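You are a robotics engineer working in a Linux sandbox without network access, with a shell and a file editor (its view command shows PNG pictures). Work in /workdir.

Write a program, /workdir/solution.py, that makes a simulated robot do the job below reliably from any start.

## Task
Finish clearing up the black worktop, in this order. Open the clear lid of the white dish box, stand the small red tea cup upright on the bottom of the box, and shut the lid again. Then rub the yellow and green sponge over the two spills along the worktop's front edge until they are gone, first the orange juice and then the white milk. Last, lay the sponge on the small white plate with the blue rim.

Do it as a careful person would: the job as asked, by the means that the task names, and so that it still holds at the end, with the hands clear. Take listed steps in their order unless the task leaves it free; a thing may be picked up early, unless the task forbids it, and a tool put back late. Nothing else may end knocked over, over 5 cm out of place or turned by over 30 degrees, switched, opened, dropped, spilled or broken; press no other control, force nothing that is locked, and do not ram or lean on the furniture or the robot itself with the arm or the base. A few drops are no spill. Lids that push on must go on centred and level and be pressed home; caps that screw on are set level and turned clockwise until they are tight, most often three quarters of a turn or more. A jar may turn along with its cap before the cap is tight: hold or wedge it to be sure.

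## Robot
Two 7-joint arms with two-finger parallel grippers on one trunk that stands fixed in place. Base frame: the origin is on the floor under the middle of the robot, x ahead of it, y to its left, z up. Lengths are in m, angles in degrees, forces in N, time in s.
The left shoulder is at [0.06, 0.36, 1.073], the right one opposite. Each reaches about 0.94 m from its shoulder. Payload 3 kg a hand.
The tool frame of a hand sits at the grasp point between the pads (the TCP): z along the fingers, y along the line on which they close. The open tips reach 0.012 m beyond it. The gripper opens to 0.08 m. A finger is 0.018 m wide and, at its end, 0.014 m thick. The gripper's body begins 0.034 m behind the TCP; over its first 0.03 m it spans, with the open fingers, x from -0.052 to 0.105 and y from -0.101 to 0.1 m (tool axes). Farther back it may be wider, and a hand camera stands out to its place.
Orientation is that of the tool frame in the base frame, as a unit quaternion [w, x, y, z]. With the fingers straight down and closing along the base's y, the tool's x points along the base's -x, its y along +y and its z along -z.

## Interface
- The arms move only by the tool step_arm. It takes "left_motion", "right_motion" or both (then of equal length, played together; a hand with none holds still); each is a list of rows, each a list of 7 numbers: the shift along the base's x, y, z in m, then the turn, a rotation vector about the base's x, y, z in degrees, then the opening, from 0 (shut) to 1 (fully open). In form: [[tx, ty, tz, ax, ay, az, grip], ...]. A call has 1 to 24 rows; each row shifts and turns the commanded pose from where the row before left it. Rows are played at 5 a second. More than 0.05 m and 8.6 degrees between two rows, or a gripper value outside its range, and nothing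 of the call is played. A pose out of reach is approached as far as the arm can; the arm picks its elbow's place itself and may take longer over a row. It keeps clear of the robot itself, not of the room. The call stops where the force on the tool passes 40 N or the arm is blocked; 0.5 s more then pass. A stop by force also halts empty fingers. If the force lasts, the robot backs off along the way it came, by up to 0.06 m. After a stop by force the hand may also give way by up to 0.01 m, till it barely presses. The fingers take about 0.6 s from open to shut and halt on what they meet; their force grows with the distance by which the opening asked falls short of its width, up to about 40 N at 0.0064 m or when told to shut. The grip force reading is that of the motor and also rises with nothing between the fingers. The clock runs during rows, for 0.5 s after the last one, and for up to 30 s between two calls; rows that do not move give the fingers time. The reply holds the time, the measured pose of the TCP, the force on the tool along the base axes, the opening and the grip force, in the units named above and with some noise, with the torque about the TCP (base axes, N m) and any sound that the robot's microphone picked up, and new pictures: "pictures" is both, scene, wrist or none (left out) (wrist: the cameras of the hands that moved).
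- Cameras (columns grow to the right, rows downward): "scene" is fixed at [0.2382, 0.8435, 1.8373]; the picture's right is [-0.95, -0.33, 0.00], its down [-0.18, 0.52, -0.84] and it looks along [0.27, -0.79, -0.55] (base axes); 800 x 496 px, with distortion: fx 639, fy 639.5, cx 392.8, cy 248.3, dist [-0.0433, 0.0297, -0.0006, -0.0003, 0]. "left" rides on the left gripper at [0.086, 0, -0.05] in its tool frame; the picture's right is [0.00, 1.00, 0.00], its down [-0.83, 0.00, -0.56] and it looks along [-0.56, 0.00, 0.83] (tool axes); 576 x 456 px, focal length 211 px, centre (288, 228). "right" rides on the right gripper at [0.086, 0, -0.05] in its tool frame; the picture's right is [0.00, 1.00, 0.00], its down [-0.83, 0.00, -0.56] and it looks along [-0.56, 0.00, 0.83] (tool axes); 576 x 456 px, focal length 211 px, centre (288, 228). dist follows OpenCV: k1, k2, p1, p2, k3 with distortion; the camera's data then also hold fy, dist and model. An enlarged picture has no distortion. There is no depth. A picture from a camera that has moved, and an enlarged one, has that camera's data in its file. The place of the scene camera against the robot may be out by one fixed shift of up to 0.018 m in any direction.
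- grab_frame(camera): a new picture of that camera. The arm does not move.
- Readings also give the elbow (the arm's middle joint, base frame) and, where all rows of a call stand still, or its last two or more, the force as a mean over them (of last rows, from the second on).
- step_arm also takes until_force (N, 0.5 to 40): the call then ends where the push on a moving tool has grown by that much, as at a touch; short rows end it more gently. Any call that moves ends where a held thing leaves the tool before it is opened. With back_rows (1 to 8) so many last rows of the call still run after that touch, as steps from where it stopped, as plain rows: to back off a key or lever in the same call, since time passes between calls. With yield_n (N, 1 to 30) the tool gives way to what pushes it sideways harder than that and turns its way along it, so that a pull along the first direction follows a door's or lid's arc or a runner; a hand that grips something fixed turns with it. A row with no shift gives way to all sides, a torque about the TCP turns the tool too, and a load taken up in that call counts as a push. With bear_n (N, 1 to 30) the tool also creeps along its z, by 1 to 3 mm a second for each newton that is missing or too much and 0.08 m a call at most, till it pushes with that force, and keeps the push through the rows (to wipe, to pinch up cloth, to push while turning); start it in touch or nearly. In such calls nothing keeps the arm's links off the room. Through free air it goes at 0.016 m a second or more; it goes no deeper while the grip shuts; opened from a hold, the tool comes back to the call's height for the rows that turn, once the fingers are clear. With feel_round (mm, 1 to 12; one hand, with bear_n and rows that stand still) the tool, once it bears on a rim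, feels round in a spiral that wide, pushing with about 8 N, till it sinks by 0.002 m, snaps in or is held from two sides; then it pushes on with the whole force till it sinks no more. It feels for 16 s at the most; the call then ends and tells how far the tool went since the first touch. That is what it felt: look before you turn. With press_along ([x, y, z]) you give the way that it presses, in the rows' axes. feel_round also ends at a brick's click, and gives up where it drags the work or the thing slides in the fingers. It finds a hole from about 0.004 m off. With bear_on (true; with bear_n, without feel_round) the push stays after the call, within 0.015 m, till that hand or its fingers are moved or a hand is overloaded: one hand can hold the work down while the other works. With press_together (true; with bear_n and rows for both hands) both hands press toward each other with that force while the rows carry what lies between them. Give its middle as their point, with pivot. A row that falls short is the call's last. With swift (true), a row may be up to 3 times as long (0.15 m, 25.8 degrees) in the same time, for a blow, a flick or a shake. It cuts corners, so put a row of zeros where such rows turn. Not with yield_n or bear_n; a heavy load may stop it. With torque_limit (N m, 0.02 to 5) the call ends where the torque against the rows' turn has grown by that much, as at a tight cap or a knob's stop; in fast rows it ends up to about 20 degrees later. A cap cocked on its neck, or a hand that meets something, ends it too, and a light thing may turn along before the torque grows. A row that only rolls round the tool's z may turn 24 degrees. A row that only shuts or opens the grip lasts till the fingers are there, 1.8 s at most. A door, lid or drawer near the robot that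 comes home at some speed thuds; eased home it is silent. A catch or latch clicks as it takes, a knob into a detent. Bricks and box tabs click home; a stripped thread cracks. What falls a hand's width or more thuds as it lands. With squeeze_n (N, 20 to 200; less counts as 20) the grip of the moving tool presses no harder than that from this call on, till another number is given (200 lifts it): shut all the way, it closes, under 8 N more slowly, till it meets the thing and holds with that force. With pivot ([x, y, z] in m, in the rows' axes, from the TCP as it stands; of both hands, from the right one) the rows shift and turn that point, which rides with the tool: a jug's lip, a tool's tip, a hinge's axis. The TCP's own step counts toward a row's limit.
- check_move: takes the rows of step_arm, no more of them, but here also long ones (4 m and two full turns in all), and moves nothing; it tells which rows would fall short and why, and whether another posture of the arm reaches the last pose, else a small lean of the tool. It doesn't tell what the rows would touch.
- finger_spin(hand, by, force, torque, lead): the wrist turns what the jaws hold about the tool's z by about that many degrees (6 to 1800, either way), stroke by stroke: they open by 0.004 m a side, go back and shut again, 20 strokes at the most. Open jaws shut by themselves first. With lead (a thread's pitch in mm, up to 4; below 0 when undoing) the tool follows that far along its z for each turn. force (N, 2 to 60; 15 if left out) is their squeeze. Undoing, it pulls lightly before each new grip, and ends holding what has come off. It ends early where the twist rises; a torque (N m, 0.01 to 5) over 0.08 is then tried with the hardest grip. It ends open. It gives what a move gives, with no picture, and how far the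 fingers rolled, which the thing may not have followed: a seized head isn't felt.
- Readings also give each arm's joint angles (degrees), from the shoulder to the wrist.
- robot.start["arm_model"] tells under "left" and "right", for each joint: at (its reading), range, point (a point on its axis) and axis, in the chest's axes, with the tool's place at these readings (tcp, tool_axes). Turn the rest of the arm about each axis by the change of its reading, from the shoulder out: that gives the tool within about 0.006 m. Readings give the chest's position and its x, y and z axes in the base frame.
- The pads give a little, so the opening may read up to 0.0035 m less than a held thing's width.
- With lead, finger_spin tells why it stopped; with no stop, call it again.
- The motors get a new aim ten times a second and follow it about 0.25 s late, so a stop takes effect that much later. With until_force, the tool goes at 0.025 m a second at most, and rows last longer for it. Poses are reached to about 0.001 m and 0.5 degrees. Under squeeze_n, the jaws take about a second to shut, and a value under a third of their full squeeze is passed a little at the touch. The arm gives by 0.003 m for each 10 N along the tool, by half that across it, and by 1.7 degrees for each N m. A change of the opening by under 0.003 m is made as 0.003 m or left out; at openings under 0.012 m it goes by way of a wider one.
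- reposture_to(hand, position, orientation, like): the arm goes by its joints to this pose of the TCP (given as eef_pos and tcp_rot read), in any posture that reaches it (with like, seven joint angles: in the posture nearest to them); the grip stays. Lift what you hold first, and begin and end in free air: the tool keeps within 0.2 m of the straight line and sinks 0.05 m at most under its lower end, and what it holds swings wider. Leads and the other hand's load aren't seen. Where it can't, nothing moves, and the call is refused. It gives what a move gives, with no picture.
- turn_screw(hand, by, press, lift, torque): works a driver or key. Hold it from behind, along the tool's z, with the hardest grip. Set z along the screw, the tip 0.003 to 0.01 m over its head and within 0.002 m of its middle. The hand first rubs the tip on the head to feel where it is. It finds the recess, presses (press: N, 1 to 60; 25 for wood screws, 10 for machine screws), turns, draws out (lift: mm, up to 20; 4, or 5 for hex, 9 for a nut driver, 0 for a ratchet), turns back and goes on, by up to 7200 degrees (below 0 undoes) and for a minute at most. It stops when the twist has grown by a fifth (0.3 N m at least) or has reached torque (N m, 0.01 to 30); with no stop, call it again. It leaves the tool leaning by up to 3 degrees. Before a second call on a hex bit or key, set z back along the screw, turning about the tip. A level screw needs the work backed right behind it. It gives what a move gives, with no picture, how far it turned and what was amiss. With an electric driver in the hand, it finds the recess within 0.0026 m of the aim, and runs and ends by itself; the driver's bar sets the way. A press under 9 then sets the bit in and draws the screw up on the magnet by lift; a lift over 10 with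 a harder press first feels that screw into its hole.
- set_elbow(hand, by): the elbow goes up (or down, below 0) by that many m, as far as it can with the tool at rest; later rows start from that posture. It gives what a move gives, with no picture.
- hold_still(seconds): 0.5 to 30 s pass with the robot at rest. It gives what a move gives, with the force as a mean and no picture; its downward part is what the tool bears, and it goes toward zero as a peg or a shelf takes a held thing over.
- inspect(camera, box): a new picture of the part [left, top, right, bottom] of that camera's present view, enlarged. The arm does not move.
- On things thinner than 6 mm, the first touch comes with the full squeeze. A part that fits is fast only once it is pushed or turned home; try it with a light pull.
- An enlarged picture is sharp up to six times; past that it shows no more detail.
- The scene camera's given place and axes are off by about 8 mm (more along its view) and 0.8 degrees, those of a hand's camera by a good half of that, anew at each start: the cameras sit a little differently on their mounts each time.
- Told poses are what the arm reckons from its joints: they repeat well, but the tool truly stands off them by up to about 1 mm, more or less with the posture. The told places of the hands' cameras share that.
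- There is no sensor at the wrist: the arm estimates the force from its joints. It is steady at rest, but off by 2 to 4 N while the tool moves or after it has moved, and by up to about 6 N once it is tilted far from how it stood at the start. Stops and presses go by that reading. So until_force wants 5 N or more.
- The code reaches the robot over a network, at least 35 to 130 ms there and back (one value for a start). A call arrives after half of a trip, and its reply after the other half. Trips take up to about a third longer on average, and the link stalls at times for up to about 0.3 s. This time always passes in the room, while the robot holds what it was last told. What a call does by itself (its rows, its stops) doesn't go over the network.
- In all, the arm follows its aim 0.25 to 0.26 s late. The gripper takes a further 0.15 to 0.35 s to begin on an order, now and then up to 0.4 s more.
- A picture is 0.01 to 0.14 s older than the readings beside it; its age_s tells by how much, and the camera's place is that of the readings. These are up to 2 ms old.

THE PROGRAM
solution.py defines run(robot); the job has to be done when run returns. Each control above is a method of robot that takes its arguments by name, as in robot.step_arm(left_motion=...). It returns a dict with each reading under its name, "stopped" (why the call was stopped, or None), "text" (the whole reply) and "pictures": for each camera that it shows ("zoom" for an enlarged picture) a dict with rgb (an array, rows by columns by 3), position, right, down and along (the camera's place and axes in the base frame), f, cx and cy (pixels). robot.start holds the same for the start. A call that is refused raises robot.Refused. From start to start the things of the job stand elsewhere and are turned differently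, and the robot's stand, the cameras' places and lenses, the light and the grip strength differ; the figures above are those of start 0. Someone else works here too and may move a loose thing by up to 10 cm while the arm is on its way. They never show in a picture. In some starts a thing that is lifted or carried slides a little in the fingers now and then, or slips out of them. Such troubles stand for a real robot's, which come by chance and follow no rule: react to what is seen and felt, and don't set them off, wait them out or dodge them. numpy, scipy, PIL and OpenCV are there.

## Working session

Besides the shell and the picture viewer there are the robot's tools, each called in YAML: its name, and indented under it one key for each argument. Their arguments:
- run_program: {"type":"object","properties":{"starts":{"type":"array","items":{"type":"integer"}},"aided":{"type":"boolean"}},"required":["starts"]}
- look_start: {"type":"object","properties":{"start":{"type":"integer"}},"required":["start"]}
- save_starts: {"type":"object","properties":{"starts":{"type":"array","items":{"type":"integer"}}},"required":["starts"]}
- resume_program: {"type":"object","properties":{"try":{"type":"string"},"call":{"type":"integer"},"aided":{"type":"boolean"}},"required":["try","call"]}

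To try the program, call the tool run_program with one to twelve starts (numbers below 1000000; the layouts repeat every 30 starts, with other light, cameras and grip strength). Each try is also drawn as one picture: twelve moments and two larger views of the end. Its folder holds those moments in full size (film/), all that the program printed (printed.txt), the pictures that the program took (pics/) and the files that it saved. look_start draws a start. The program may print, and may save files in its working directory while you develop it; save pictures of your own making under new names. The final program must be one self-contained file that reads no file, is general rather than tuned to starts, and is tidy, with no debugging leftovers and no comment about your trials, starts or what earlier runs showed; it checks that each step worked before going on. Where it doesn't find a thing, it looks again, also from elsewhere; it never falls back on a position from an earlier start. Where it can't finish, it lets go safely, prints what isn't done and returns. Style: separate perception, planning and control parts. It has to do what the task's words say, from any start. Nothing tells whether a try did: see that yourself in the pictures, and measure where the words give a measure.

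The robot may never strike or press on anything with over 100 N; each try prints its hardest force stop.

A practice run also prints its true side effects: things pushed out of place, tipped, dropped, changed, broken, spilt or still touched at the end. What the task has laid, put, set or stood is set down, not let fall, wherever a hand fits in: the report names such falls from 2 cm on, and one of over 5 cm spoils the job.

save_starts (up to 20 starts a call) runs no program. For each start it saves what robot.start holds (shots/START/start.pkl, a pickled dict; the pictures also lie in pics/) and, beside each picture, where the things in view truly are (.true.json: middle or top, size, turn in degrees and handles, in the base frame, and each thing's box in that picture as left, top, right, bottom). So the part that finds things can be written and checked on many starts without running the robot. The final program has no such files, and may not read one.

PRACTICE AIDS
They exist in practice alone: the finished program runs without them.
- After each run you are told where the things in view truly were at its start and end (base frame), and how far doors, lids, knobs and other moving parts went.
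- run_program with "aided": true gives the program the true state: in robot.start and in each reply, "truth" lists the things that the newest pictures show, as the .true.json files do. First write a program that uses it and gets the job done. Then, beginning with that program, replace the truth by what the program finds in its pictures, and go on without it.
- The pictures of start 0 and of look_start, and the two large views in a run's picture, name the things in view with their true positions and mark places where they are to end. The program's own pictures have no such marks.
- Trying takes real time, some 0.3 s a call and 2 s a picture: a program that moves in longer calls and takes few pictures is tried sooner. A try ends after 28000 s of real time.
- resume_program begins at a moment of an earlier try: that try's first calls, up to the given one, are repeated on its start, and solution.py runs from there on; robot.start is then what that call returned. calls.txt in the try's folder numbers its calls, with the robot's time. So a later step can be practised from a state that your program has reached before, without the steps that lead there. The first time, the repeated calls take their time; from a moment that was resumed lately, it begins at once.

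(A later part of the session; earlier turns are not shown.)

```bash
cd /workdir && cat src/25_motions.py src/30_control.py
```

```text
# ======================================================================================
# Planning: the tool paths of the single steps
# ======================================================================================

RESTS = np.array([[-45.0, -50.0, 0.0, 135.0, 0.0, 90.0, -45.0], [10.0, -65.0, 0.0, 140.0, 0.0, 100.0, 10.0]])
LID_OPEN, LID_AJAR = 76.0, 8.0     # angles to which the lid is swung
LID_WIDE, LID_SHUT = 68.0, 2.0     # and from which on it counts as open, and as shut
A_DROP, FEW_DROPS = 15e-6, 150e-6  # wet areas
DRYING_TIME = 15.0                 # for the thin film that the sponge leaves
CUP_GRIP = 0.031                   # height of the TCP over the foot of the cup
SPONGE_GRIP = 0.021                # and over the underside of the sponge
SPONGE_SQUEEZED, DRAG_OPENING, PINCH_OPENING = 0.036, 0.024, 0.026
CARRY_Z, SKIM_Z = RIM_Z + 0.06, TOP + 0.10
SPONGE_WIPES = np.array([0.038, 0.023])  # half sizes of the patch that the sponge is sure to wipe

# The two shut fingertips, as points in the tool frame; their front edges are rounded.
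FINGERTIPS = np.array([(sx * x, sy * 0.013, z) for sx in (-1, 1) for sy in (-1, 1) for x, z in
                       [(0.006, 0.0105), (0.008, 0.0095)] + [(0.0087, z) for z in np.arange(0.008, -0.03, -0.001)]])
TAB_EDGE = TAB_MIDDLE[0] - TAB_HALF[0]
SPONGE_OUTLINE = np.array([(x, y, 0.0) for x in np.linspace(-0.037, 0.037, 7) for y in (-0.022, 0.0, 0.022)
                           if y or abs(x) > 0.03])


def raised(pose, by):
    return pose[0] + by * Z, pose[1]


def withdrawn(pose, by):
    """The pose drawn back along the fingers."""
    return pose[0] - by * pose[1][:, 2], pose[1]


def camera_pose(eye, yaw, tilt):
    """Tool pose that puts the hand's camera at `eye`, looking `tilt` degrees up from straight down toward `yaw`."""
    axes = hand_axes(yaw, tilt - CAMERA_LEAN)
    return eye - axes @ CAMERA_PLACE, axes


def look_options(target, yaw, distance, space, beyond=8.0, avoid=()):
    """Poses from which the camera sees a place, a little above the middle of its picture."""
    options = []
    for scale, tilt, swing in itertools.product((0.8, 1.0, 1.25, 1.6), (4, 16, 28, 42), np.arange(-75, 76, 25)):
        eye = target - distance * scale * hand_axes(yaw + swing, tilt)[:, 2]
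        if space.in_sight(eye, target) and all(np.linalg.norm(eye - other) > distance / 2 for other in avoid):
            cost = 2 * abs(np.log(scale)) + abs(tilt - 16) / 30 + abs(swing) / 100
            options.append(Option([camera_pose(eye, yaw + swing, tilt + beyond)], cost))
    return options


def survey_options(box, facing, avoid=()):
    """Poses from which the camera sees the box, the whole swing of its lid and the worktop before it."""
    options, tabs = [], box.to_base([on_lid(TAB_MIDDLE, angle) for angle in (60, 70, 80)])
    for back, z, swing in itertools.product((0.39, 0.35, 0.44), (1.36, 1.32, 1.40), (0, -15, 15, -30, 30)):
        ahead = turn(Z, facing + swing)[:, 0]
        eye = at_height(box.origin - back * ahead, z)
        if all(np.linalg.norm(eye - other) > 0.08 for other in avoid):
            highest = np.degrees(np.arctan2((tabs - eye) @ ahead, z - tabs[:, 2])).max()
            options.append(Option([camera_pose(eye, facing + swing, highest - 31)],
                                  8 * abs(back - 0.39) + 8 * abs(z - 1.36) + abs(swing) / 30))
    return options


def tab_pose(box, angle, axes, side, depth, gap=0.0):
    """Tool pose in which the shut fingertips lie `depth` behind the tab's edge, under it (side -1) or on it (+1)."""
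    tips = FINGERTIPS @ (turn(Y, -angle) @ box.axes.T @ axes).T
    x = TAB_EDGE + depth - tips[:, 0].max()
    engaged = tips[tips[:, 0] >= tips[:, 0].max() - max(depth - 0.001, 0.01)]
    z = TAB_MIDDLE[2] + side * (TAB_HALF[2] + gap) - side * (side * engaged[:, 2]).min()
    return box.to_base(on_lid([x, 0.0, z], angle)), axes


def lid_stages(start, end):
    """(lid angle, depth behind the tab's edge, gap to the tab) from coming up to the tab until leaving it."""
    start = start if end else max(start, 3.0)
    shallow, deep = 0.011, 0.017
    stages = [(start, deep, 0.012)]
    if start < LID_AJAR < end:  # the tips come in level until they are at the rim, and go deeper later, without load
        stages = [(start, -0.004, 0.017), (start, shallow, 0.017), (start, shallow, 0),
                  (LID_AJAR, shallow, 0), (LID_AJAR, shallow, 0.013), (LID_AJAR, deep, 0.011)]
        start = LID_AJAR
    stages += [(angle, deep, 0) for angle in np.linspace(start, end, int(np.ceil(abs(end - start) / 6)) + 1)]
    return stages + [(end, deep, 0.012)]


def lid_poses(box, start, end, style):
    """Tool poses that swing the lid: clear of the tab, through the stages, and clear of it again."""
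    shut, wide = np.array(style)
    poses = []
    for angle, depth, gap in lid_stages(start, end):
        bank, yaw, pitch = shut + (wide - shut) * angle / 80
        axes = box.axes @ turn(X, bank) @ hand_axes(yaw, pitch)
        poses.append(tab_pose(box, angle, axes, 1 if end <= start else -1, depth, gap))
    return [withdrawn(poses[0], 0.06)] + poses + [withdrawn(poses[-1], 0.06)]


def lid_options(box, start, end):
    """Ways to swing the lid; a style is the hand's (bank, yaw, pitch) with the lid shut and with it wide open."""
    styles = itertools.product(itertools.product((-45, -25, 0, 25, 45), (-14, 0, 14), (42, 52, 66)),
                               itertools.product([0], (-25, 0, 25), (56, 68)))
    return [Option(lid_poses(box, start, end, (shut, wide)),
                   abs(shut[0]) / 30 + abs(shut[1]) / 40 + abs(wide[1]) / 60 + max(0, 55 - shut[2]) / 25, (shut, wide))
            for shut, wide in styles]


def lid_overhang(world):
    """How far the open lid would reach into the wall behind the box; below 0 it is clear of it."""
    crown = corners_of(*np.outer(BOX_MOUTH - LID_TAPER, (-1, 1)), [RIM_Z + LID_HEIGHT])
    return world.room.to_local(world.box.to_base(on_lid(crown, LID_OPEN)))[:, 0].max() - WALL_X


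def pinch_poses(box, lid, shift, style):
    """Tool poses that take the lid's tab between the fingertips, draw the box along by it and leave it again."""
    def holding(angle):
        return box.to_base(on_lid([TAB_EDGE + 0.002, 0, TAB_MIDDLE[2] + 0.002], angle)), box.axes @ hand_axes(*style)

    there = shifted([holding(2.0)], shift)[0]
    return [withdrawn(holding(lid), 0.07), holding(lid), holding(2.0), there, withdrawn(there, 0.05)]


def pinch_options(box, lid, shift):
    return [Option(pinch_poses(box, lid, shift, style), abs(style[0]) / 20 + abs(style[1] - 76) / 12, style)
            for style in itertools.product((-24, -12, 0, 12, 24), (64, 70, 76, 82), (-90, 90))]


def held_spheres(points, radius, pitch):
    """Spheres in the tool frame for a held thing, from its points about the TCP as it stood when it was taken."""
    return np.c_[np.asarray(points) @ hand_axes(0, pitch), np.full(len(points), radius)]


def cup_load(pitch):
    ring = [(0.018 * np.cos(a), 0.018 * np.sin(a), 0.003) for a in np.arange(8) * np.pi / 4]
    return np.concatenate([held_spheres(ring, 0.012, pitch), held_spheres([-0.015 * Z], CUP_FOOT, pitch)])


def sponge_load(pitch):
    return held_spheres(SPONGE_OUTLINE - (SPONGE_GRIP - 0.008) * Z, 0.008, pitch)


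def sponge_shape(pitch):
    """Corners, in the tool frame, of a block that encloses the held sponge."""
    return corners_of((-0.05, 0.05), (-0.035, 0.035), np.array([-0.003, 0.034]) - SPONGE_GRIP) @ hand_axes(0, pitch)


def shifted(poses, shift):
    return [(place + shift, axes) for place, axes in poses]


def pick_poses(grip):
    """Over a thing, just over it, round it, and lifted again."""
    over, near = withdrawn(raised(grip, 0.04), 0.04), withdrawn(raised(grip, 0.008), 0.026)
    return [over, near, grip, near, over]


def cup_pick_options(world):
    """Ways to take the upright cup. Fingers that lean far grip it higher, to keep the camera off the worktop."""
    grip = at_height(world.cup.origin, world.floor(world.cup.origin) + CUP_GRIP)
    return [Option(pick_poses((grip + max(pitch - 22, 0) / 4000 * Z, hand_axes(world.room.yaw + yaw, pitch))),
                   pitch / 30 + (abs(yaw) > 60), pitch)
            for yaw, pitch in itertools.product(np.arange(-105, 106, 15), (8, 15, 22, 30, 38))]


def fallen_cup_options(world, stance):
    """Ways to take a fallen cup. The note is the pitch of the fingers at which it is to be put down again.

    That stands a lying cup up, and lays one that is upside down on its side. Where the hand cannot turn it
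    so far, it is put down as it lay, in a handier place.
    """
    cup, lying = world.cup, stance == "lying"
    foot, mouth = (ring.mean(0) for ring in np.split(cup.to_base(cup_points(stance)), 2))
    axis, options = unit(mouth - foot), []
    for yaw, pitch, bank in itertools.product(np.arange(0, 360, 180 if lying else 30), np.arange(-40, 41, 10),
                                              (0, -12, 12, -24, 24) if lying else [0]):
        axes = turn(axis, bank) @ hand_axes(cup.yaw + yaw, pitch)
        grip = foot + CUP_GRIP * axis + world.floor(cup.origin) * Z - 0.005 * axes[:, 2]
        for tilt in [0] + ([-CUP_TILT if yaw else CUP_TILT] if lying else [-90, 90]):
            if abs(pitch + tilt) < 85:
                cost = abs(bank) / 24 + max(abs(pitch + tilt) - 50, 0) / 10 + 10 * (not tilt)
                options.append(Option(pick_poses((grip, axes)), cost, pitch + tilt))
    return options


def cup_place_options(box, bowl, pitch):
    """Poses over a free spot of the box's bottom, down on it, and up again."""
    options = []
    for x, y in itertools.product(np.arange(-0.04, 0.07, 0.02), np.arange(-0.12, 0.13, 0.02)):
        spot = box.to_base([x, y, BOX_FLOOR + CUP_GRIP])
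        if not bowl or bowl.distance(Frame(*spot[:2])) > BOWL_RADIUS + CUP_RADIUS + 0.03:
            for yaw in np.arange(-90, 91, 15):
                down = spot, hand_axes(box.yaw + yaw, pitch)
                options.append(Option([(at_height(spot, CARRY_Z), down[1]), down], 2 * np.hypot(x, y), (x, y, yaw)))
    return options


def wiping_pitch(chain, spills):
    """How far the fingers should lean when wiping: the nearer a spill, the less, or the arm has to fold too far."""
    nearest = min(np.linalg.norm((spill.mean(0) - chain.shoulder)[:2]) for spill in spills)
    return float(np.clip(80 * (nearest - 0.32), 2, 14))


def sponge_pick_options(sponge, pitch, floor=TOP, changes=(-3, 0, 4)):
    grip = at_height(sponge.origin, floor + SPONGE_GRIP)
    return [Option(pick_poses((grip, hand_axes(sponge.yaw + flip, pitch + change))), abs(change) / 10, pitch + change)
            for flip, change in itertools.product((0, 180), changes)]


def sponge_room(space, sponges):
    """How far each of some places of the sponge is from the things round it."""
    outlines = np.array([sponge.to_base(SPONGE_OUTLINE + (TOP + 0.012) * Z) for sponge in sponges])
    return space.distance(outlines, touching=True).min(1) - 0.008


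def slide_goals(sponge, room, space, wet):
    """Places to which the sponge can be slid in a straight line and where it can then be turned freely."""
    least = min(sponge_room(space, [sponge])[0] - 0.002, 0.004)
    goals = []
    for shift in itertools.product(np.arange(-0.26, 0.11, 0.02), np.arange(-0.12, 0.121, 0.008)):
        way = [sponge.moved(room.axes[:2, :2] @ shift * t) for t in (0.25, 0.5, 0.75, 1.0)]
        if room.to_local(way[-1].origin)[0] < 0.07 or sponge_room(space, way).min() < least:
            continue
        if len(wet) and min(np.linalg.norm(wet[:, :2] - at.origin[:2], axis=1).min() for at in way) < 0.06:
            continue
        turned = [way[-1].moved((0, 0), by) for by in np.arange(-90, 91, 15)]
        free = sponge_room(space, turned) > 0.004
        goals += [turned[i] for i in range(len(turned)) if free[min(i, 6):max(i, 6) + 1].all()]
    return goals


def handy_goals(chain, sponge, goals, pitch, space, now):
    """Of the places to which the sponge may be slid, the few at which an arm takes it best, each with its cost."""
    by_heading = {}
    for goal in goals:
        for flip, option in enumerate(sponge_pick_options(goal, pitch, changes=[0])):
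            cost = 3 * goal.distance(sponge) + abs(goal.yaw - sponge.yaw) / 120
            by_heading.setdefault((goal.yaw, flip), []).append(replace(option, cost=cost, note=goal))
    promising = []
    for options in by_heading.values():
        tcp, tool = (np.array([o.poses[2][k] for o in options]) for k in (0, 1))
        stretch = np.linalg.norm(tcp - 0.21 * tool[..., 2] - chain.shoulder, axis=1)
        cost = [o.cost for o in options] + tightness(space.hand_room(tcp, tool)) + 15 * (stretch - 0.66).clip(0)
        promising += [options[i] for i in np.argsort(cost)[:6]]
    best = {}
    for option in best_options(chain, promising, [space] * 5, now, least=0.004, count=300):
        best.setdefault(option.note.yaw, (option.note, option.cost))
    handy = list(best.values())[:4]
    for goal, cost in handy[:1]:  # and steps on the way there, in case one slide cannot do it all
        if goal.distance(sponge) > 0.05:
            handy += [(sponge.moved((goal.origin - sponge.origin) * part), cost + 4 - 2 * part) for part in (0.5, 1.0)]
    return handy


def slide_options(sponge, goal, facing):
    """Poses that press two fingertips on the sponge, slide it to a goal, turn it there and let it go."""
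    def pressing(at, yaw, pitch, roll):
        axes = hand_axes(yaw, pitch, roll)
        tips = FINGERTIPS @ axes.T
        lowest = tips[tips[:, 2] < tips[:, 2].min() + 0.003].mean(0)
        return at_height(at.origin, TOP + 2 * SPONGE_HALF[2] - 0.004) - lowest, axes

    options, by = [], goal.yaw - sponge.yaw
    for yaw, pitch, roll in itertools.product(facing + np.arange(-90, 91, 15), (10, 20, 30, 40, 50), (0, 180)):
        first, last = pressing(sponge, yaw, pitch, roll), pressing(goal, yaw + by, pitch, roll)
        options.append(Option([withdrawn(raised(first, 0.04), 0.04), raised(first, 0.02), first,
                               pressing(goal, yaw, pitch, roll), last, raised(last, 0.06)], pitch / 40, goal))
    return options


def wipe_options(spill, room, space, pitch):
    """Strokes along the worktop's edge that cover a spill. Each begins on the plate's side and leads away from it."""
    local = room.to_local(spill)[:, :2]
    low, high = local.min(0), local.max(0)
    ys = np.arange(min(low[1] - 0.012, high[1] - 0.06), max(high[1] + 0.012, low[1] + 0.03), 0.002)
    options = []
    for yaw, inset in itertools.product(np.arange(-60, 61, 15), (0.024, 0.031, 0.038)):
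        axes = hand_axes(room.yaw + yaw, pitch)
        first, last = max(low[0] + inset, 0.03), max(high[0] - inset, 0.03)
        strokes, swept = [], []
        for x in np.linspace(first, last, 3) if last > first + 0.006 else [(first + last) / 2] * 3:
            for x in x - np.arange(0, 0.03, 0.004):
                places = room.to_base(np.c_[np.full(len(ys), x), ys, np.full(len(ys), TOP + SPONGE_GRIP)])
                runs, count = ndimage.label(space.hand_room(places, np.tile(axes, (len(ys), 1, 1))) > 0.001)
                if count:
                    swept.append(places[runs == 1 + np.bincount(runs)[1:].argmax()])
                    strokes.append(swept[-1][[-1, 0]])
                    break
        if len(strokes) < 3:
            continue
        offsets = (spill[:, None] - np.concatenate(swept)[::2]) @ turn(Z, room.yaw + yaw)[:, :2]
        missed = 1 - (np.abs(offsets) < SPONGE_WIPES).all(2).any(1).mean()
        points = []
        for begin, end in strokes:
            corner = begin + unit(end - begin + 1e-9) * min(0.012, np.linalg.norm(end - begin))
            points += [corner, begin, end, begin, corner]
        poses = [(point, axes) for point in points[1:]]
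        above = [(place + 0.06 * Z - max(room.to_local(place)[0] - 0.07, 0) * room.axes[:, 0], axes)
                 for place in (points[1], points[-1])]
        options.append(Option(above[:1] + poses + above[1:],
                              25 * missed + abs(yaw) / 40 + 40 * (inset - 0.024), (yaw, missed)))
    return options


def sponge_place_options(plate, facing, pitch):
    options = []
    for yaw in np.arange(-75, 76, 15):
        down = at_height(plate.origin, PLATE_FLOOR + SPONGE_GRIP), hand_axes(facing + yaw, pitch)
        options.append(Option([withdrawn(raised(down, 0.05), 0.03), raised(down, 0.03), down], abs(yaw) / 60, yaw))
    return options


def set_aside_options(world, height, pitch):
    """Poses over a spot of the worktop's front strip, a dry one if there is any, and down on it.

    Fingers that ought to lean far may lean less: the thing rights itself.
    """
    options = []
    for x, y, yaw, less in itertools.product((0.075, 0.045), np.arange(-0.05, 0.41, 0.05), np.arange(-180, 180, 30),
                                             (0, 10, 20) if abs(pitch) > 35 else [0]):
        axes = hand_axes(world.room.yaw + yaw, pitch - np.sign(pitch) * less)
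        down = world.room.to_base([x, y, TOP + height]), axes
        wet = any(np.linalg.norm((spill - down[0])[:, :2], axis=1).min() < 0.04 for spill in world.spills.values())
        options.append(Option([raised(down, 0.05), down], 3 * wet + abs(y - 0.27) - 20 * (x - 0.075) + less / 10))
    return options


def carry_routes(start, goal, room):
    """Lists of three poses that lead from a pose toward a goal: straight, or along the worktop's front strip."""
    height = max(min(start[0][2], goal[0][2]), SKIM_Z)
    lifted = at_height(start[0], max(start[0][2], SKIM_Z)), start[1]
    routes = [[start] * 3]
    for lane in (0.06, 0.03):
        enter, leave = (room.to_base([lane, room.to_local(pose[0])[1], height]) for pose in (start, goal))
        routes.append([lifted, (enter, start[1]), (leave, goal[1])])
        routes.append([lifted, (enter, goal[1]), (leave, goal[1])])
        routes.append([lifted, (enter, start[1]), (at_height(enter, max(goal[0][2], height)), start[1])])
    return routes


def retreat_options(pose, room):
    """Short straight ways out of a tight place."""
    ways = [Z, -pose[1][:, 2], -room.axes[:, 0], Z - room.axes[:, 0], Z - pose[1][:, 2]]
    return [[(pose[0] + unit(way) * length, pose[1]) for length in (0.015, 0.03, 0.05, 0.07)] for way in ways]

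# ======================================================================================
# Control
# ======================================================================================

MAX_ROWS = 24


class Arm:
    """One arm: its readings, its camera, and the moves that it makes."""

    def __init__(self, robot, name, readings):
        self.robot, self.name, self.readings = robot, name, readings
        self.chain = Chain(robot.start["arm_model"][name], np.array(robot.start["chest position"]))
        self.camera = Camera(robot.start["pictures"][name], self.width)
        self.grip = self.width / MAX_OPENING
        self.aim = self.pose
        self.holds, self.grip_pitch = None, 0.0
        self.rest = self.joints
        self.rng = np.random.default_rng(0)

    def _read(self, key):
        return np.array(self.readings[f"{self.name}_{key}"], float)

    @property
    def pose(self):
        return self._read("eef_pos"), Rotation.from_quat(np.roll(self._read("tcp_rot"), -1)).as_matrix()

    @property
    def joints(self):
        return self._read("joint angles")

    @property
    def force(self):
        return self._read("force")

    @property
    def width(self):
        return min(float(self._read("gripper_width")), MAX_OPENING)

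    @property
    def squeeze(self):
        return float(self._read("gripper_force"))

    @property
    def load(self):
        return {"cup": cup_load, "sponge": sponge_load}[self.holds](self.grip_pitch) if self.holds else NO_LOAD

    def spheres(self, posture):
        centres, radii = self.chain.body(posture)
        return centres[0], radii

    def view(self):
        picture = self.robot.grab_frame(camera=self.name)["pictures"][self.name]
        return self.camera.view(picture, self.width, sponge_shape(self.grip_pitch) if self.holds == "sponge" else ())

    def grips(self):
        """Whether there is something between the fingers."""
        return self.width > self.grip * MAX_OPENING + 0.0005 and self.squeeze > 3 and self.width > 0.02

    def wait(self, seconds):
        self._note(self.robot.hold_still(seconds=seconds))

    def _note(self, reply):
        self.readings.update(reply)
        if reply["stopped"]:
            self.aim = self.pose
        return reply["stopped"]

    def _play(self, rows, **options):
        for first in range(0, len(rows), MAX_ROWS):
            motion = {f"{self.name}_motion": rows[first:first + MAX_ROWS]}
            try:
                stopped = self._note(self.robot.step_arm(**motion, **options))
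            except self.robot.Refused as refusal:
                self.aim, stopped = self.pose, str(refusal)
            if stopped:
                return stopped
        return None

    def move(self, poses, step=0.035, **options):
        """Go through tool poses on straight lines. Gives the reason why it stopped early, or None."""
        rows = []
        for place, axes in poses:
            shift, twist = place - self.aim[0], turn_between(self.aim[1], axes)
            count = int(np.ceil(max(np.linalg.norm(shift) / step, np.linalg.norm(twist) / min(8.0, 400 * step))))
            if count:
                rows += [[*map(float, shift / count), *map(float, twist / count), self.grip]] * count
            self.aim = place, axes
        return self._play(rows, **options)

    def go(self, poses, step=0.035):
        """A move that has to arrive."""
        stopped = self.move(poses, step)
        if stopped or np.linalg.norm(self.pose[0] - poses[-1][0]) > 0.008:
            self.aim = self.pose
            raise Failure(f"the {self.name} hand did not arrive: {stopped or 'it fell short'}")

    def feel_way(self, pose):
        """A slow move that ends if the hand meets anything."""
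        stopped = self.move([pose], 0.005, until_force=10)
        if stopped:
            raise Failure(f"the {self.name} hand met something: {stopped}")

    def touch_down(self, pose, spare=0.025):
        """Lower the hand to a pose, or a little past it, until it bears on something. Gives the height gained on it."""
        self.go([raised(pose, spare)], 0.02)
        self.move([raised(pose, -0.015)], 0.004, until_force=5)
        return self.pose[0][2] - pose[0][2]

    def set_fingers(self, width, **options):
        if width == MAX_OPENING and self.grip == 1:
            return
        self.grip = float(np.clip(width / MAX_OPENING, 0, 1))
        rows = [[0.0] * 6 + [self.grip]] * 2
        if self._play(rows, **options):  # a soft thing that gives way ends the call before the fingers have settled
            self._play(rows * 3)

    def take_posture(self, goal, space):
        """Go by the joints to a posture, round whatever is in the way. Where the robot refuses, by another route."""
        for attempt in range(4):
            route = joint_route(self.chain, space, self.joints, goal, self.rng, direct=not attempt)
            with contextlib.suppress(self.robot.Refused):
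                for via in route or ():
                    start = self.joints
                    count = int(np.ceil(np.abs(via - start).max() / 50 + 1e-6))
                    for t in np.arange(1, count + 1) / count:
                        self._reposture(start + (via - start) * t)
                if route:
                    return
        self.chain.barred.append(goal)
        raise Failure(f"the {self.name} arm found no free way")

    def _reposture(self, posture):
        place, axes = self.chain.pose(posture)
        stopped = self._note(self.robot.reposture_to(
            hand=self.name, position=place.tolist(), like=posture.tolist(),
            orientation=np.roll(Rotation.from_matrix(axes).as_quat(), 1).tolist()))
        self.aim = place, axes
        if stopped:
            self.aim = self.pose
            raise Failure(f"the {self.name} arm was stopped: {stopped}")
```

```bash
cd /workdir && head -c 29000 src/40_job.py
```

```text
class Mover:
    """Brings the hands to where a step begins, and out of trouble. One arm works while the other one rests."""

    def __init__(self, arms, world):
        self.arms, self.world = arms, world
        for arm in arms:
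            room = Space(world, self.other(arm).spheres(RESTS[0])).clearance(arm.chain, RESTS)
            arm.rest = RESTS[room.clip(max=0.06).argmax()]

    def other(self, arm):
        return self.arms[self.arms[0] is arm]

    def space(self, arm, opening=None, touch=(), **changes):
        other = self.other(arm)
        return Space(replace(self.world, **changes), other.spheres(other.rest),
                     arm.width if opening is None else opening, touch, arm.load)

    def park(self, arm):
        if np.abs(arm.joints - arm.rest).max() > 5:
            other = self.other(arm)
            arm.take_posture(arm.rest, Space(self.world, other.spheres(other.joints), arm.width, load=arm.load))

    def begin(self, arm, options, spaces, what, least=0.0):
        """Choose among the ways to do a step, and bring the hand to the first pose of the chosen one."""
        self.park(self.other(arm))
        free = self.space(arm)
        best = best_options(arm.chain, options, spaces, arm.joints, least=least)
        if arm.holds:  # a load stays low and level if the arm can carry it there without a change of posture
            routed = [replace(o, poses=route + o.poses, cost=o.cost + 0.1 * i)
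                      for o in sorted(options, key=lambda o: o.cost)[:60]
                      for i, route in enumerate(carry_routes(arm.aim, o.poses[0], self.world.room))]
            level = best_options(arm.chain, routed, [free] * 3 + spaces, arm.joints, reposture=False, least=least)
            if level and (not best or level[0].cost < best[0].cost + 3):
                arm.go(level[0].poses[:4])
                arm.aim = arm.pose
                return replace(level[0], poses=level[0].poses[3:])
        if not best:
            raise NoWay(f"the {arm.name} arm has no way to {what}")
        return self.enter(arm, best[0])

    def enter(self, arm, option):
        self.park(self.other(arm))
        arm.take_posture(option.posture, self.space(arm))
        arm.go(option.poses[:1])
        arm.aim = arm.pose
        return option

    def look(self, arm, target, distance, avoid=()):
        """A view of a place, taken from none of the camera places in `avoid`."""
        space = self.space(arm)
        options = look_options(target, self.world.room.yaw, distance, space, 26.0 if arm.holds else 8.0, avoid)
        self.begin(arm, options, [space], "look", 0.005)
        return arm.view()

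    def retreat(self, arm):
        """Draw a hand out of a tight place by the straight way that has most room."""
        space = self.space(arm)

        def room(poses):
            return space.hand_room(*map(np.array, zip(*poses)))

        arm.aim = arm.pose
        if room([arm.pose])[0] < 0.015:
            way = max(retreat_options(arm.pose, self.world.room), key=lambda poses: room(poses).clip(max=0.03).sum())
            arm.move(way[-1:], 0.005, until_force=20)


# ======================================================================================
# The job
# ======================================================================================

def first_sight(robot, arms):
    """The kitchen as the hands' cameras show it from where they start, or from a little elsewhere."""
    views = [arm.camera.view(robot.start["pictures"][arm.name], arm.width) for arm in arms]
    for shift in (-0.08 * X, -0.05 * Z, None):
        room = find_room(views)
        box = room and find_box(views, room)
        if box:
            world = World(room, box, find_lid(views, box) or 0.0, plate=find_plate(views, room))
            for name, find in (("cup", find_cup), ("sponge", find_sponge)):
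                seen = [sighting for view in views if (sighting := find(view, world))]
                setattr(world, name, min(seen, key=lambda s: s.error).place if seen else None)
            return world
        if shift is not None:
            for arm in arms:
                arm.move(shifted([arm.aim], shift))
            views = [arm.view() for arm in arms]
    raise Failure("the worktop and the dish box were not found")


class Job:
    def __init__(self, robot):
        readings = dict(robot.start)
        self.arms = [Arm(robot, name, readings) for name in HANDS]
        self.world = first_sight(robot, self.arms)
        self.mover = Mover(self.arms, self.world)
        front = self.world.box.origin - RIM_HALF[0] * self.world.room.axes[:, 0]
        self.arm = self.main_arm = min(self.arms, key=lambda arm: np.linalg.norm(arm.chain.shoulder - front))
        self.failures = 0     # of the step at hand
        self.box_home = None  # where the box belongs while it is drawn forward
        self.cup_stance = None

    # ---- trying again

    def persist(self, step, tries=6):
        """Do a step; where it goes wrong, get the hands clear and begin it anew, if need be with the other arm."""
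        self.change_arm(self.main_arm)
        for self.failures in range(tries):
            try:
                return step()
            except Failure as failure:
                self.recover()
                if self.failures == tries - 1:
                    raise
                print(f"Trying again, as {failure}.")
                if isinstance(failure, NoWay):
                    self.change_arm(self.mover.other(self.arm))

    def change_arm(self, arm):
        if not self.arm.holds:
            self.arm = arm

    def recover(self):
        for arm in self.arms:
            if arm.holds:
                arm.wait(1.5)
                if not arm.grips():
                    setattr(self.world, arm.holds, Frame(*arm.pose[0][:2]))
                    arm.holds = None
            self.mover.retreat(arm)

    def check_hold(self):
        if not self.arm.grips():
            raise Failure(f"the {self.arm.holds} is not in the hand")

    # ---- looking

    def survey(self):
        """See where the box is and how far its lid is open."""
        arm, world, eyes = self.arm, self.world, []
        if not arm.holds:
            arm.set_fingers(MAX_OPENING)
        for _ in range(3):
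            self.mover.begin(arm, survey_options(world.box, world.room.yaw, eyes), [self.mover.space(arm)],
                             "see the box", 0.005)
            view = arm.view()
            eyes.append(view.place)
            world.room = refine_room([view], world.room)
            for locate in (lambda: refine_box([view], world.box), lambda: find_box([view], world.room)):
                box = locate()
                lid = box and find_lid([view], box)
                if lid is not None:
                    world.box, world.lid = box, min(lid, LID_OPEN) * (lid > LID_SHUT)
                    return view
        raise Failure("the box and its lid were not made out")

    def seek(self, what, find, near=None, distance=0.24, eyes=None):
        """Look for a thing where it was last seen, then all over the worktop. `eyes` gathers the places looked from."""
        world, eyes = self.world, [] if eyes is None else eyes
        places = [(near.origin, distance), (near.origin, 0.36)] if near else []
        places += [(world.room.to_base([x, y, 0]), 0.36) for x, y in ((0.07, 0.3), (0.3, 0.55), (0.1, 0.7), (0.1, 0.0))]
        for place, distance in places + [(world.box.origin, 0.36)]:
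            try:
                view = self.mover.look(self.arm, at_height(place, TOP + 0.02), distance, eyes)
            except NoWay:
                continue
            eyes.append(view.place)
            world.room = refine_room([view], world.room, BOARD_EDGE)
            found = find(view)
            if found is not None:
                return found
        raise Failure(f"the {what} was not found")

    def confirm(self, arm, name, tolerance):
        """Look at the cup or the sponge again from close by. Gives its shift; more than a little ends the step."""
        world, view = self.world, arm.view()
        was = getattr(world, name)
        seen = find_cup(view, world, self.cup_stance) if name == "cup" else find_sponge(view, world)
        if not seen:
            raise Failure(f"the {name} is no longer where it was")
        turned = wrap(seen.place.yaw - was.yaw, 180) if name == "sponge" else 0.0
        now = Frame(seen.place.x, seen.place.y, was.yaw + turned)
        setattr(world, name, now)
        if now.distance(was) + 0.001 * abs(turned) > tolerance:
            raise Failure(f"the {name} has moved")
        return now.origin - was.origin

    # ---- the lid

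    def sight_tab(self):
        """From close before the tab, see more exactly where it is. Low down it is white before white, and less plain."""
        world, view = self.world, self.arm.view()
        if world.lid > 2 * LID_AJAR:
            box, lid, share = scan_tab(view, world.box, world.lid)
        elif world.lid:
            box, lid, share = fit_tab([view], world.box, world.lid, 0.001, (8, 4, 2))
        else:
            box, lid, share = refine_box([view], world.box), 0.0, 1.0
        if box and share > 0.4 and box.distance(world.box) < 0.02:
            world.box, world.lid = box, max(lid, 0.0)
        elif self.failures < 2:
            raise Failure("the lid's tab is not where it was")

    def swing_lid(self, end):
        """Lift the lid by its tab, or press it down by its tab, with the shut fingertips."""
        arm, world, mover = self.arm, self.world, self.mover
        arm.set_fingers(0.0)
        angles = [world.lid] + [angle for angle, _, _ in lid_stages(world.lid, end)] + [end]
        spaces = [mover.space(arm, touch=("lid", "rim"), lid=angle) for angle in angles]
        style = mover.begin(arm, lid_options(world.box, world.lid, end), spaces, "swing the lid", -0.003).note
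        self.sight_tab()
        poses = lid_poses(world.box, world.lid, end, style)
        try:
            arm.go(poses[:2], 0.02)
            arm.go(poses[2:-3], 0.012)
            if end:
                arm.go(poses[-3:-2], 0.005)
            else:
                arm.go([raised(poses[-3], 0.009)], 0.005)
                arm.move(poses[-3:-2], 0.0015, until_force=6)
            arm.go(poses[-2:-1], 0.02)
        finally:
            hand = world.box.to_local(arm.pose[0]) - HINGE
            world.lid = float(np.clip(np.degrees(np.arctan2(hand[2], -hand[0])), *sorted((world.lid, end))))
            arm.move([withdrawn(arm.aim, 0.06)], 0.02)
        world.lid = end

    def shift_box(self, shift):
        """Slide the box by the tab of its lid, which is left just ajar."""
        arm, world, mover = self.arm, self.world, self.mover
        arm.set_fingers(PINCH_OPENING)
        before, after = (mover.space(arm, touch=("lid", "rim"), box=box) for box in (world.box, world.box.moved(shift)))
        spaces = [before] * 3 + [after if shift @ world.box.axes[:, 0] > 0 else before, after]
        style = mover.begin(arm, pinch_options(world.box, world.lid, shift), spaces, "take the lid's tab").note
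        self.sight_tab()
        poses = pinch_poses(world.box, world.lid, shift, style)
        try:
            arm.go(poses[:2], 0.01)
            arm.set_fingers(0.0, squeeze_n=40)
            if arm.width < 0.004:
                raise Failure("the fingers missed the lid's tab")
            arm.go(poses[2:4], 0.007)
            world.box, world.lid = world.box.moved(shift), 2.0
        finally:
            arm.set_fingers(PINCH_OPENING)
            arm.move([withdrawn(arm.aim, 0.05)], 0.02)
        self.survey()

    def open_lid(self):
        world = self.world
        self.survey()
        if world.lid < LID_WIDE:
            if lid_overhang(world) > -0.005:
                self.box_home = self.box_home or world.box
                self.shift_box(-(lid_overhang(world) + 0.03) * world.room.axes[:, 0])
            if lid_overhang(world) > -0.005:
                raise Failure("the box is still too near the wall")
            self.swing_lid(LID_OPEN)
            self.survey()
        if world.lid < LID_WIDE:
            raise Failure("the lid did not stay open")

    def shut_lid(self):
        """Bring the lid down till it is ajar, put the box back if it was moved, and press the lid shut."""
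        world = self.world
        world.bowl = None
        self.survey()
        if world.lid > 2 * LID_AJAR:
            self.swing_lid(LID_AJAR)
        if self.box_home and self.box_home.distance(world.box) > 0.03:
            self.shift_box(self.box_home.origin - world.box.origin - 0.012 * world.room.axes[:, 0])
            if self.box_home.distance(world.box) > 0.03:
                raise Failure("the box is not back in its place")
        self.swing_lid(0.0)
        self.survey()
        if world.lid > LID_SHUT + 0.5 * self.failures:
            raise Failure("the lid did not shut")

    # ---- taking and putting down

    def take(self, name, option, tolerance):
        """From over the cup or the sponge, bring the open fingers round it, grip it and lift it."""
        arm, watch = self.arm, name == "sponge" or self.cup_stance == "upright"
        poses = shifted(option.poses, self.confirm(arm, name, tolerance))
        try:
            arm.go(poses[1:2], 0.02)
            if watch:
                self.confirm(arm, name, 0.012)
            arm.feel_way(poses[2])
            if watch and name == "cup":  # by now the sponge would fill the picture
                self.confirm(arm, name, 0.012)
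            arm.set_fingers(0.0 if name == "cup" else SPONGE_SQUEEZED, squeeze_n=20)
            if not arm.grips():
                arm.set_fingers(MAX_OPENING)
                raise Failure(f"the fingers missed the {name}")
            arm.holds, arm.grip_pitch = name, option.note
            setattr(self.world, name, None)
        finally:
            arm.move(poses[3:], 0.02)

    def put_down(self, poses, opening=MAX_OPENING):
        """Lower what the hand holds along poses until it rests, let it go, and go back the same way."""
        arm, down = self.arm, poses[-1]
        arm.go(poses[:-1], 0.02)
        self.check_hold()
        height = arm.touch_down(down)
        if not -0.012 < height < 0.02:
            arm.go(poses[-2::-1], 0.02)
            raise Failure(f"the {arm.holds} did not come to rest")
        if arm.holds == "sponge":  # it is let spring back first
            arm.go([raised(down, height + 0.003)], 0.005)
        arm.set_fingers(opening)
        setattr(self.world, arm.holds, Frame(*down[0][:2], bearing(down[1][:, 0])))
        arm.holds = None
        arm.go(poses[-2::-1], 0.025)

    def set_aside(self):
        """Put down on the worktop whatever is in the hand."""
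        arm = self.arm
        if arm.holds:
            options = set_aside_options(self.world, CUP_GRIP if arm.holds == "cup" else SPONGE_GRIP, arm.grip_pitch)
            spaces = [self.mover.space(arm, MAX_OPENING, ("worktop",))] * 2
            self.put_down(self.mover.begin(arm, options, spaces, f"put the {arm.holds} down").poses)

    def let_go(self):
        self.set_aside()
        self.mover.park(self.arm)

    # ---- the cup

    def see_cup(self):
        """Find the cup and see how it stands. Unless it is plainly upright, that is checked from elsewhere."""
        world, sightings, eyes = self.world, [], []
        for distance in (0.24, 0.19, 0.27):
            sightings.append(self.seek("tea cup", lambda view: find_cup(view, world), world.cup, distance, eyes))
            seen = min(sightings, key=lambda sighting: sighting.error)
            world.cup, self.cup_stance = seen.place, seen.stance
            if seen.error < 0.0007 and (seen.stance == "upright" or len(sightings) > 1):
                return
        if seen.error > 0.0018:
            raise Failure("it was not made out how the cup stands")

    def take_cup(self):
        arm, world, mover = self.arm, self.world, self.mover
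        fallen = self.cup_stance != "upright"
        options = fallen_cup_options(world, self.cup_stance) if fallen else cup_pick_options(world)
        spaces = [mover.space(arm, touch=("cup", "worktop"))] * 3 + [mover.space(arm, 0.055, ("worktop",), cup=None)] * 2
        self.take("cup", mover.begin(arm, options, spaces, "take the cup"), 0.01)

    def stow_cup(self):
        """Stand the cup in the box. If it has fallen over or is held awkwardly, it is first stood on the worktop."""
        world, mover = self.world, self.mover
        if not world.bowl:
            world.bowl = find_bowl(mover.look(self.arm, world.box.to_base([-0.02, 0, BOX_FLOOR]), 0.36), world.box)
        for _ in range(7):
            arm = self.arm
            if not arm.holds:
                arm.set_fingers(MAX_OPENING)
                self.see_cup()
                if (self.cup_stance == "upright" and world.in_box(world.cup.origin)
                        and world.cup.distance(world.bowl) > BOWL_RADIUS / 2):
                    return
                self.take_cup()
            self.check_hold()
            options = cup_place_options(world.box, world.bowl, arm.grip_pitch) if self.cup_stance == "upright" else []
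            spaces = [mover.space(arm, MAX_OPENING, ("worktop",))] * 2
            try:
                self.put_down(mover.begin(arm, options, spaces, "put the cup down").poses)
            except NoWay:
                self.set_aside()
                self.change_arm(self.main_arm)
        raise Failure("the cup does not stand in the box")

    # ---- the sponge

    def slide_sponge(self, pitch):
        """Slide the sponge under two fingertips to where the hand has room to take it."""
        world, mover = self.world, self.mover
        bare = mover.space(self.arm, MAX_OPENING, ("worktop",), sponge=None)
        wet = np.concatenate([np.zeros((0, 3)), *world.spills.values()])
        goals = handy_goals(self.arm.chain, world.sponge, slide_goals(world.sponge, world.room, bare, wet), pitch,
                            bare, self.arm.joints)
        choices = []
        for arm in self.arms:
            facing = bearing(world.sponge.origin - arm.chain.shoulder)
            options = [replace(o, cost=o.cost + cost + (arm is not self.arm))
                       for goal, cost in goals for o in slide_options(world.sponge, goal, facing)]
            spaces = ([mover.space(arm, DRAG_OPENING, ("sponge", "worktop"))] * 3
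                      + [mover.space(arm, DRAG_OPENING, ("worktop",), sponge=None)] * 3)
            choices += [(arm, o) for o in best_options(arm.chain, options, spaces, arm.joints, count=1)]
        if not choices:
            raise NoWay("no hand can bring the sponge within reach")
        arm, option = min(choices, key=lambda choice: choice[1].cost)
        arm.set_fingers(DRAG_OPENING)
        mover.enter(arm, option)
        first = shifted(option.poses[:3], self.confirm(arm, "sponge", 0.02))
        arm.go(first[1:2], 0.02)
        arm.go(first[2:], 0.006)
        arm.go(option.poses[3:5], 0.015)
        world.sponge = option.note
        arm.go(option.poses[5:], 0.02)
        self.confirm(arm, "sponge", 0.1)
        arm.set_fingers(MAX_OPENING)

    def take_sponge(self):
        arm, world, mover = self.arm, self.world, self.mover
        arm.set_fingers(MAX_OPENING)
        world.sponge = self.seek("sponge", lambda view: find_sponge(view, world), world.sponge, 0.28).place
        pitch = wiping_pitch(arm.chain, world.spills.values())
        for slides in range(4):
            floor = world.floor(world.sponge.origin)
            options = sponge_pick_options(world.sponge, pitch, floor)
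            spaces = [mover.space(arm, MAX_OPENING, ("sponge", "worktop", "plate")[:2 + (floor == PLATE_FLOOR)])] * 5
            if slides == 3 or best_options(arm.chain, options, spaces, arm.joints,
                                           least=0.0 if slides > 1 else 0.004 * (1 + self.failures)):
                break
            self.slide_sponge(pitch)
        self.take("sponge", mover.begin(arm, options, spaces, "take the sponge"), 0.014)

    def hold_sponge(self):
        if not self.arm.holds:
            self.take_sponge()
        self.check_hold()

    def see_spills(self):
        world = self.world
        view = self.survey()
        world.plate = find_plate([view], world.room) or world.plate
        for name in SPILLS:
            spill = find_spill(view, world, name)
            if spill is None:
                spill = self.seek(name, lambda other: find_spill(other, world, name))
            world.spills[name] = spill

    def spill_left(self, name):
        """Points of a spill that are still wet, as seen from two places."""
        arm, world, views = self.arm, self.world, []
        for _ in range(2):
            views.append(self.mover.look(arm, world.spills[name].mean(0), 0.22, [view.place for view in views]))
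            plate = find_plate(views[-1:], world.room)
            if plate and (not world.plate or plate.distance(world.plate) > 0.008):
                world.plate = plate
        return find_rest(views, world, name)

    def rub(self, name, wet):
        arm, world = self.arm, self.world
        space = self.mover.space(arm, touch=("worktop",))
        options = wipe_options(wet, world.room, space, arm.grip_pitch)
        poses = self.mover.begin(arm, options, [space] * 16, f"wipe up the {name}").poses
        height = arm.touch_down(poses[1])
        self.check_hold()
        arm.go([raised(pose, height) for pose in poses[2:-1]], 0.02)
        arm.go(poses[-1:], 0.02)
        arm.wait(DRYING_TIME)

    def wipe(self, name):
        """Rub until a spill is gone. A drop or two that the sponge cannot get at is given up in the end."""
        self.hold_sponge()
        for rubs in range(5):
            wet = self.spill_left(name)
            if len(wet) * STRIP_STEP ** 2 < (A_DROP if self.failures < 2 else FEW_DROPS):
                return
            if rubs < 4:
                self.rub(name, wet)
        raise Failure(f"some of the {name} is left")

    def sponge_on_plate(self):
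        world = self.world
        world.plate = self.seek("plate", lambda view: find_plate([view], world.room), world.plate, 0.28)
        seen = find_sponge(self.arm.view(), world)
        world.sponge = seen.place if seen else world.sponge
        return bool(seen) and seen.place.distance(world.plate) < 0.03

    def lay_sponge(self):
        arm, world, mover = self.arm, self.world, self.mover
        if not arm.holds and self.sponge_on_plate():
            return
        self.hold_sponge()
        world.plate = self.seek("plate", lambda view: find_plate([view], world.room), world.plate, 0.22)
        spaces = [mover.space(arm, 0.075, ("plate", "worktop"))] * 3
        options = sponge_place_options(world.plate, world.room.yaw, arm.grip_pitch)
        poses = mover.begin(arm, options, spaces, "lay the sponge down").poses
        plate = find_plate([arm.view()], world.room) or world.plate
        if plate.distance(world.plate) > 0.01:
            world.plate = plate
            raise Failure("the plate has moved")
        self.put_down(poses, 0.075)
        if not self.sponge_on_plate():
            raise Failure("the sponge does not lie on the plate")

    def steps(self):
        return [("open the lid", self.open_lid), ("stand the cup in the box", self.stow_cup),
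                ("shut the lid", self.shut_lid), ("find the spills", self.see_spills),
                *[(f"wipe up the {name}", lambda name=name: self.wipe(name)) for name in SPILLS],
                ("lay the sponge on the plate", self.lay_sponge)]


def run(robot):
    try:
        job = Job(robot)
    except Failure as failure:
        print(f"Nothing is done, as {failure}.")
        return
    left = job.steps()
    try:
        while left:
            job.persist(left[0][1])
            left.pop(0)
        print("The worktop is cleared.")
    except Failure as failure:
        print(f"Not done, as {failure}: {'; '.join(what for what, _ in left)}.")
    with contextlib.suppress(Failure):
        job.persist(job.let_go)
```

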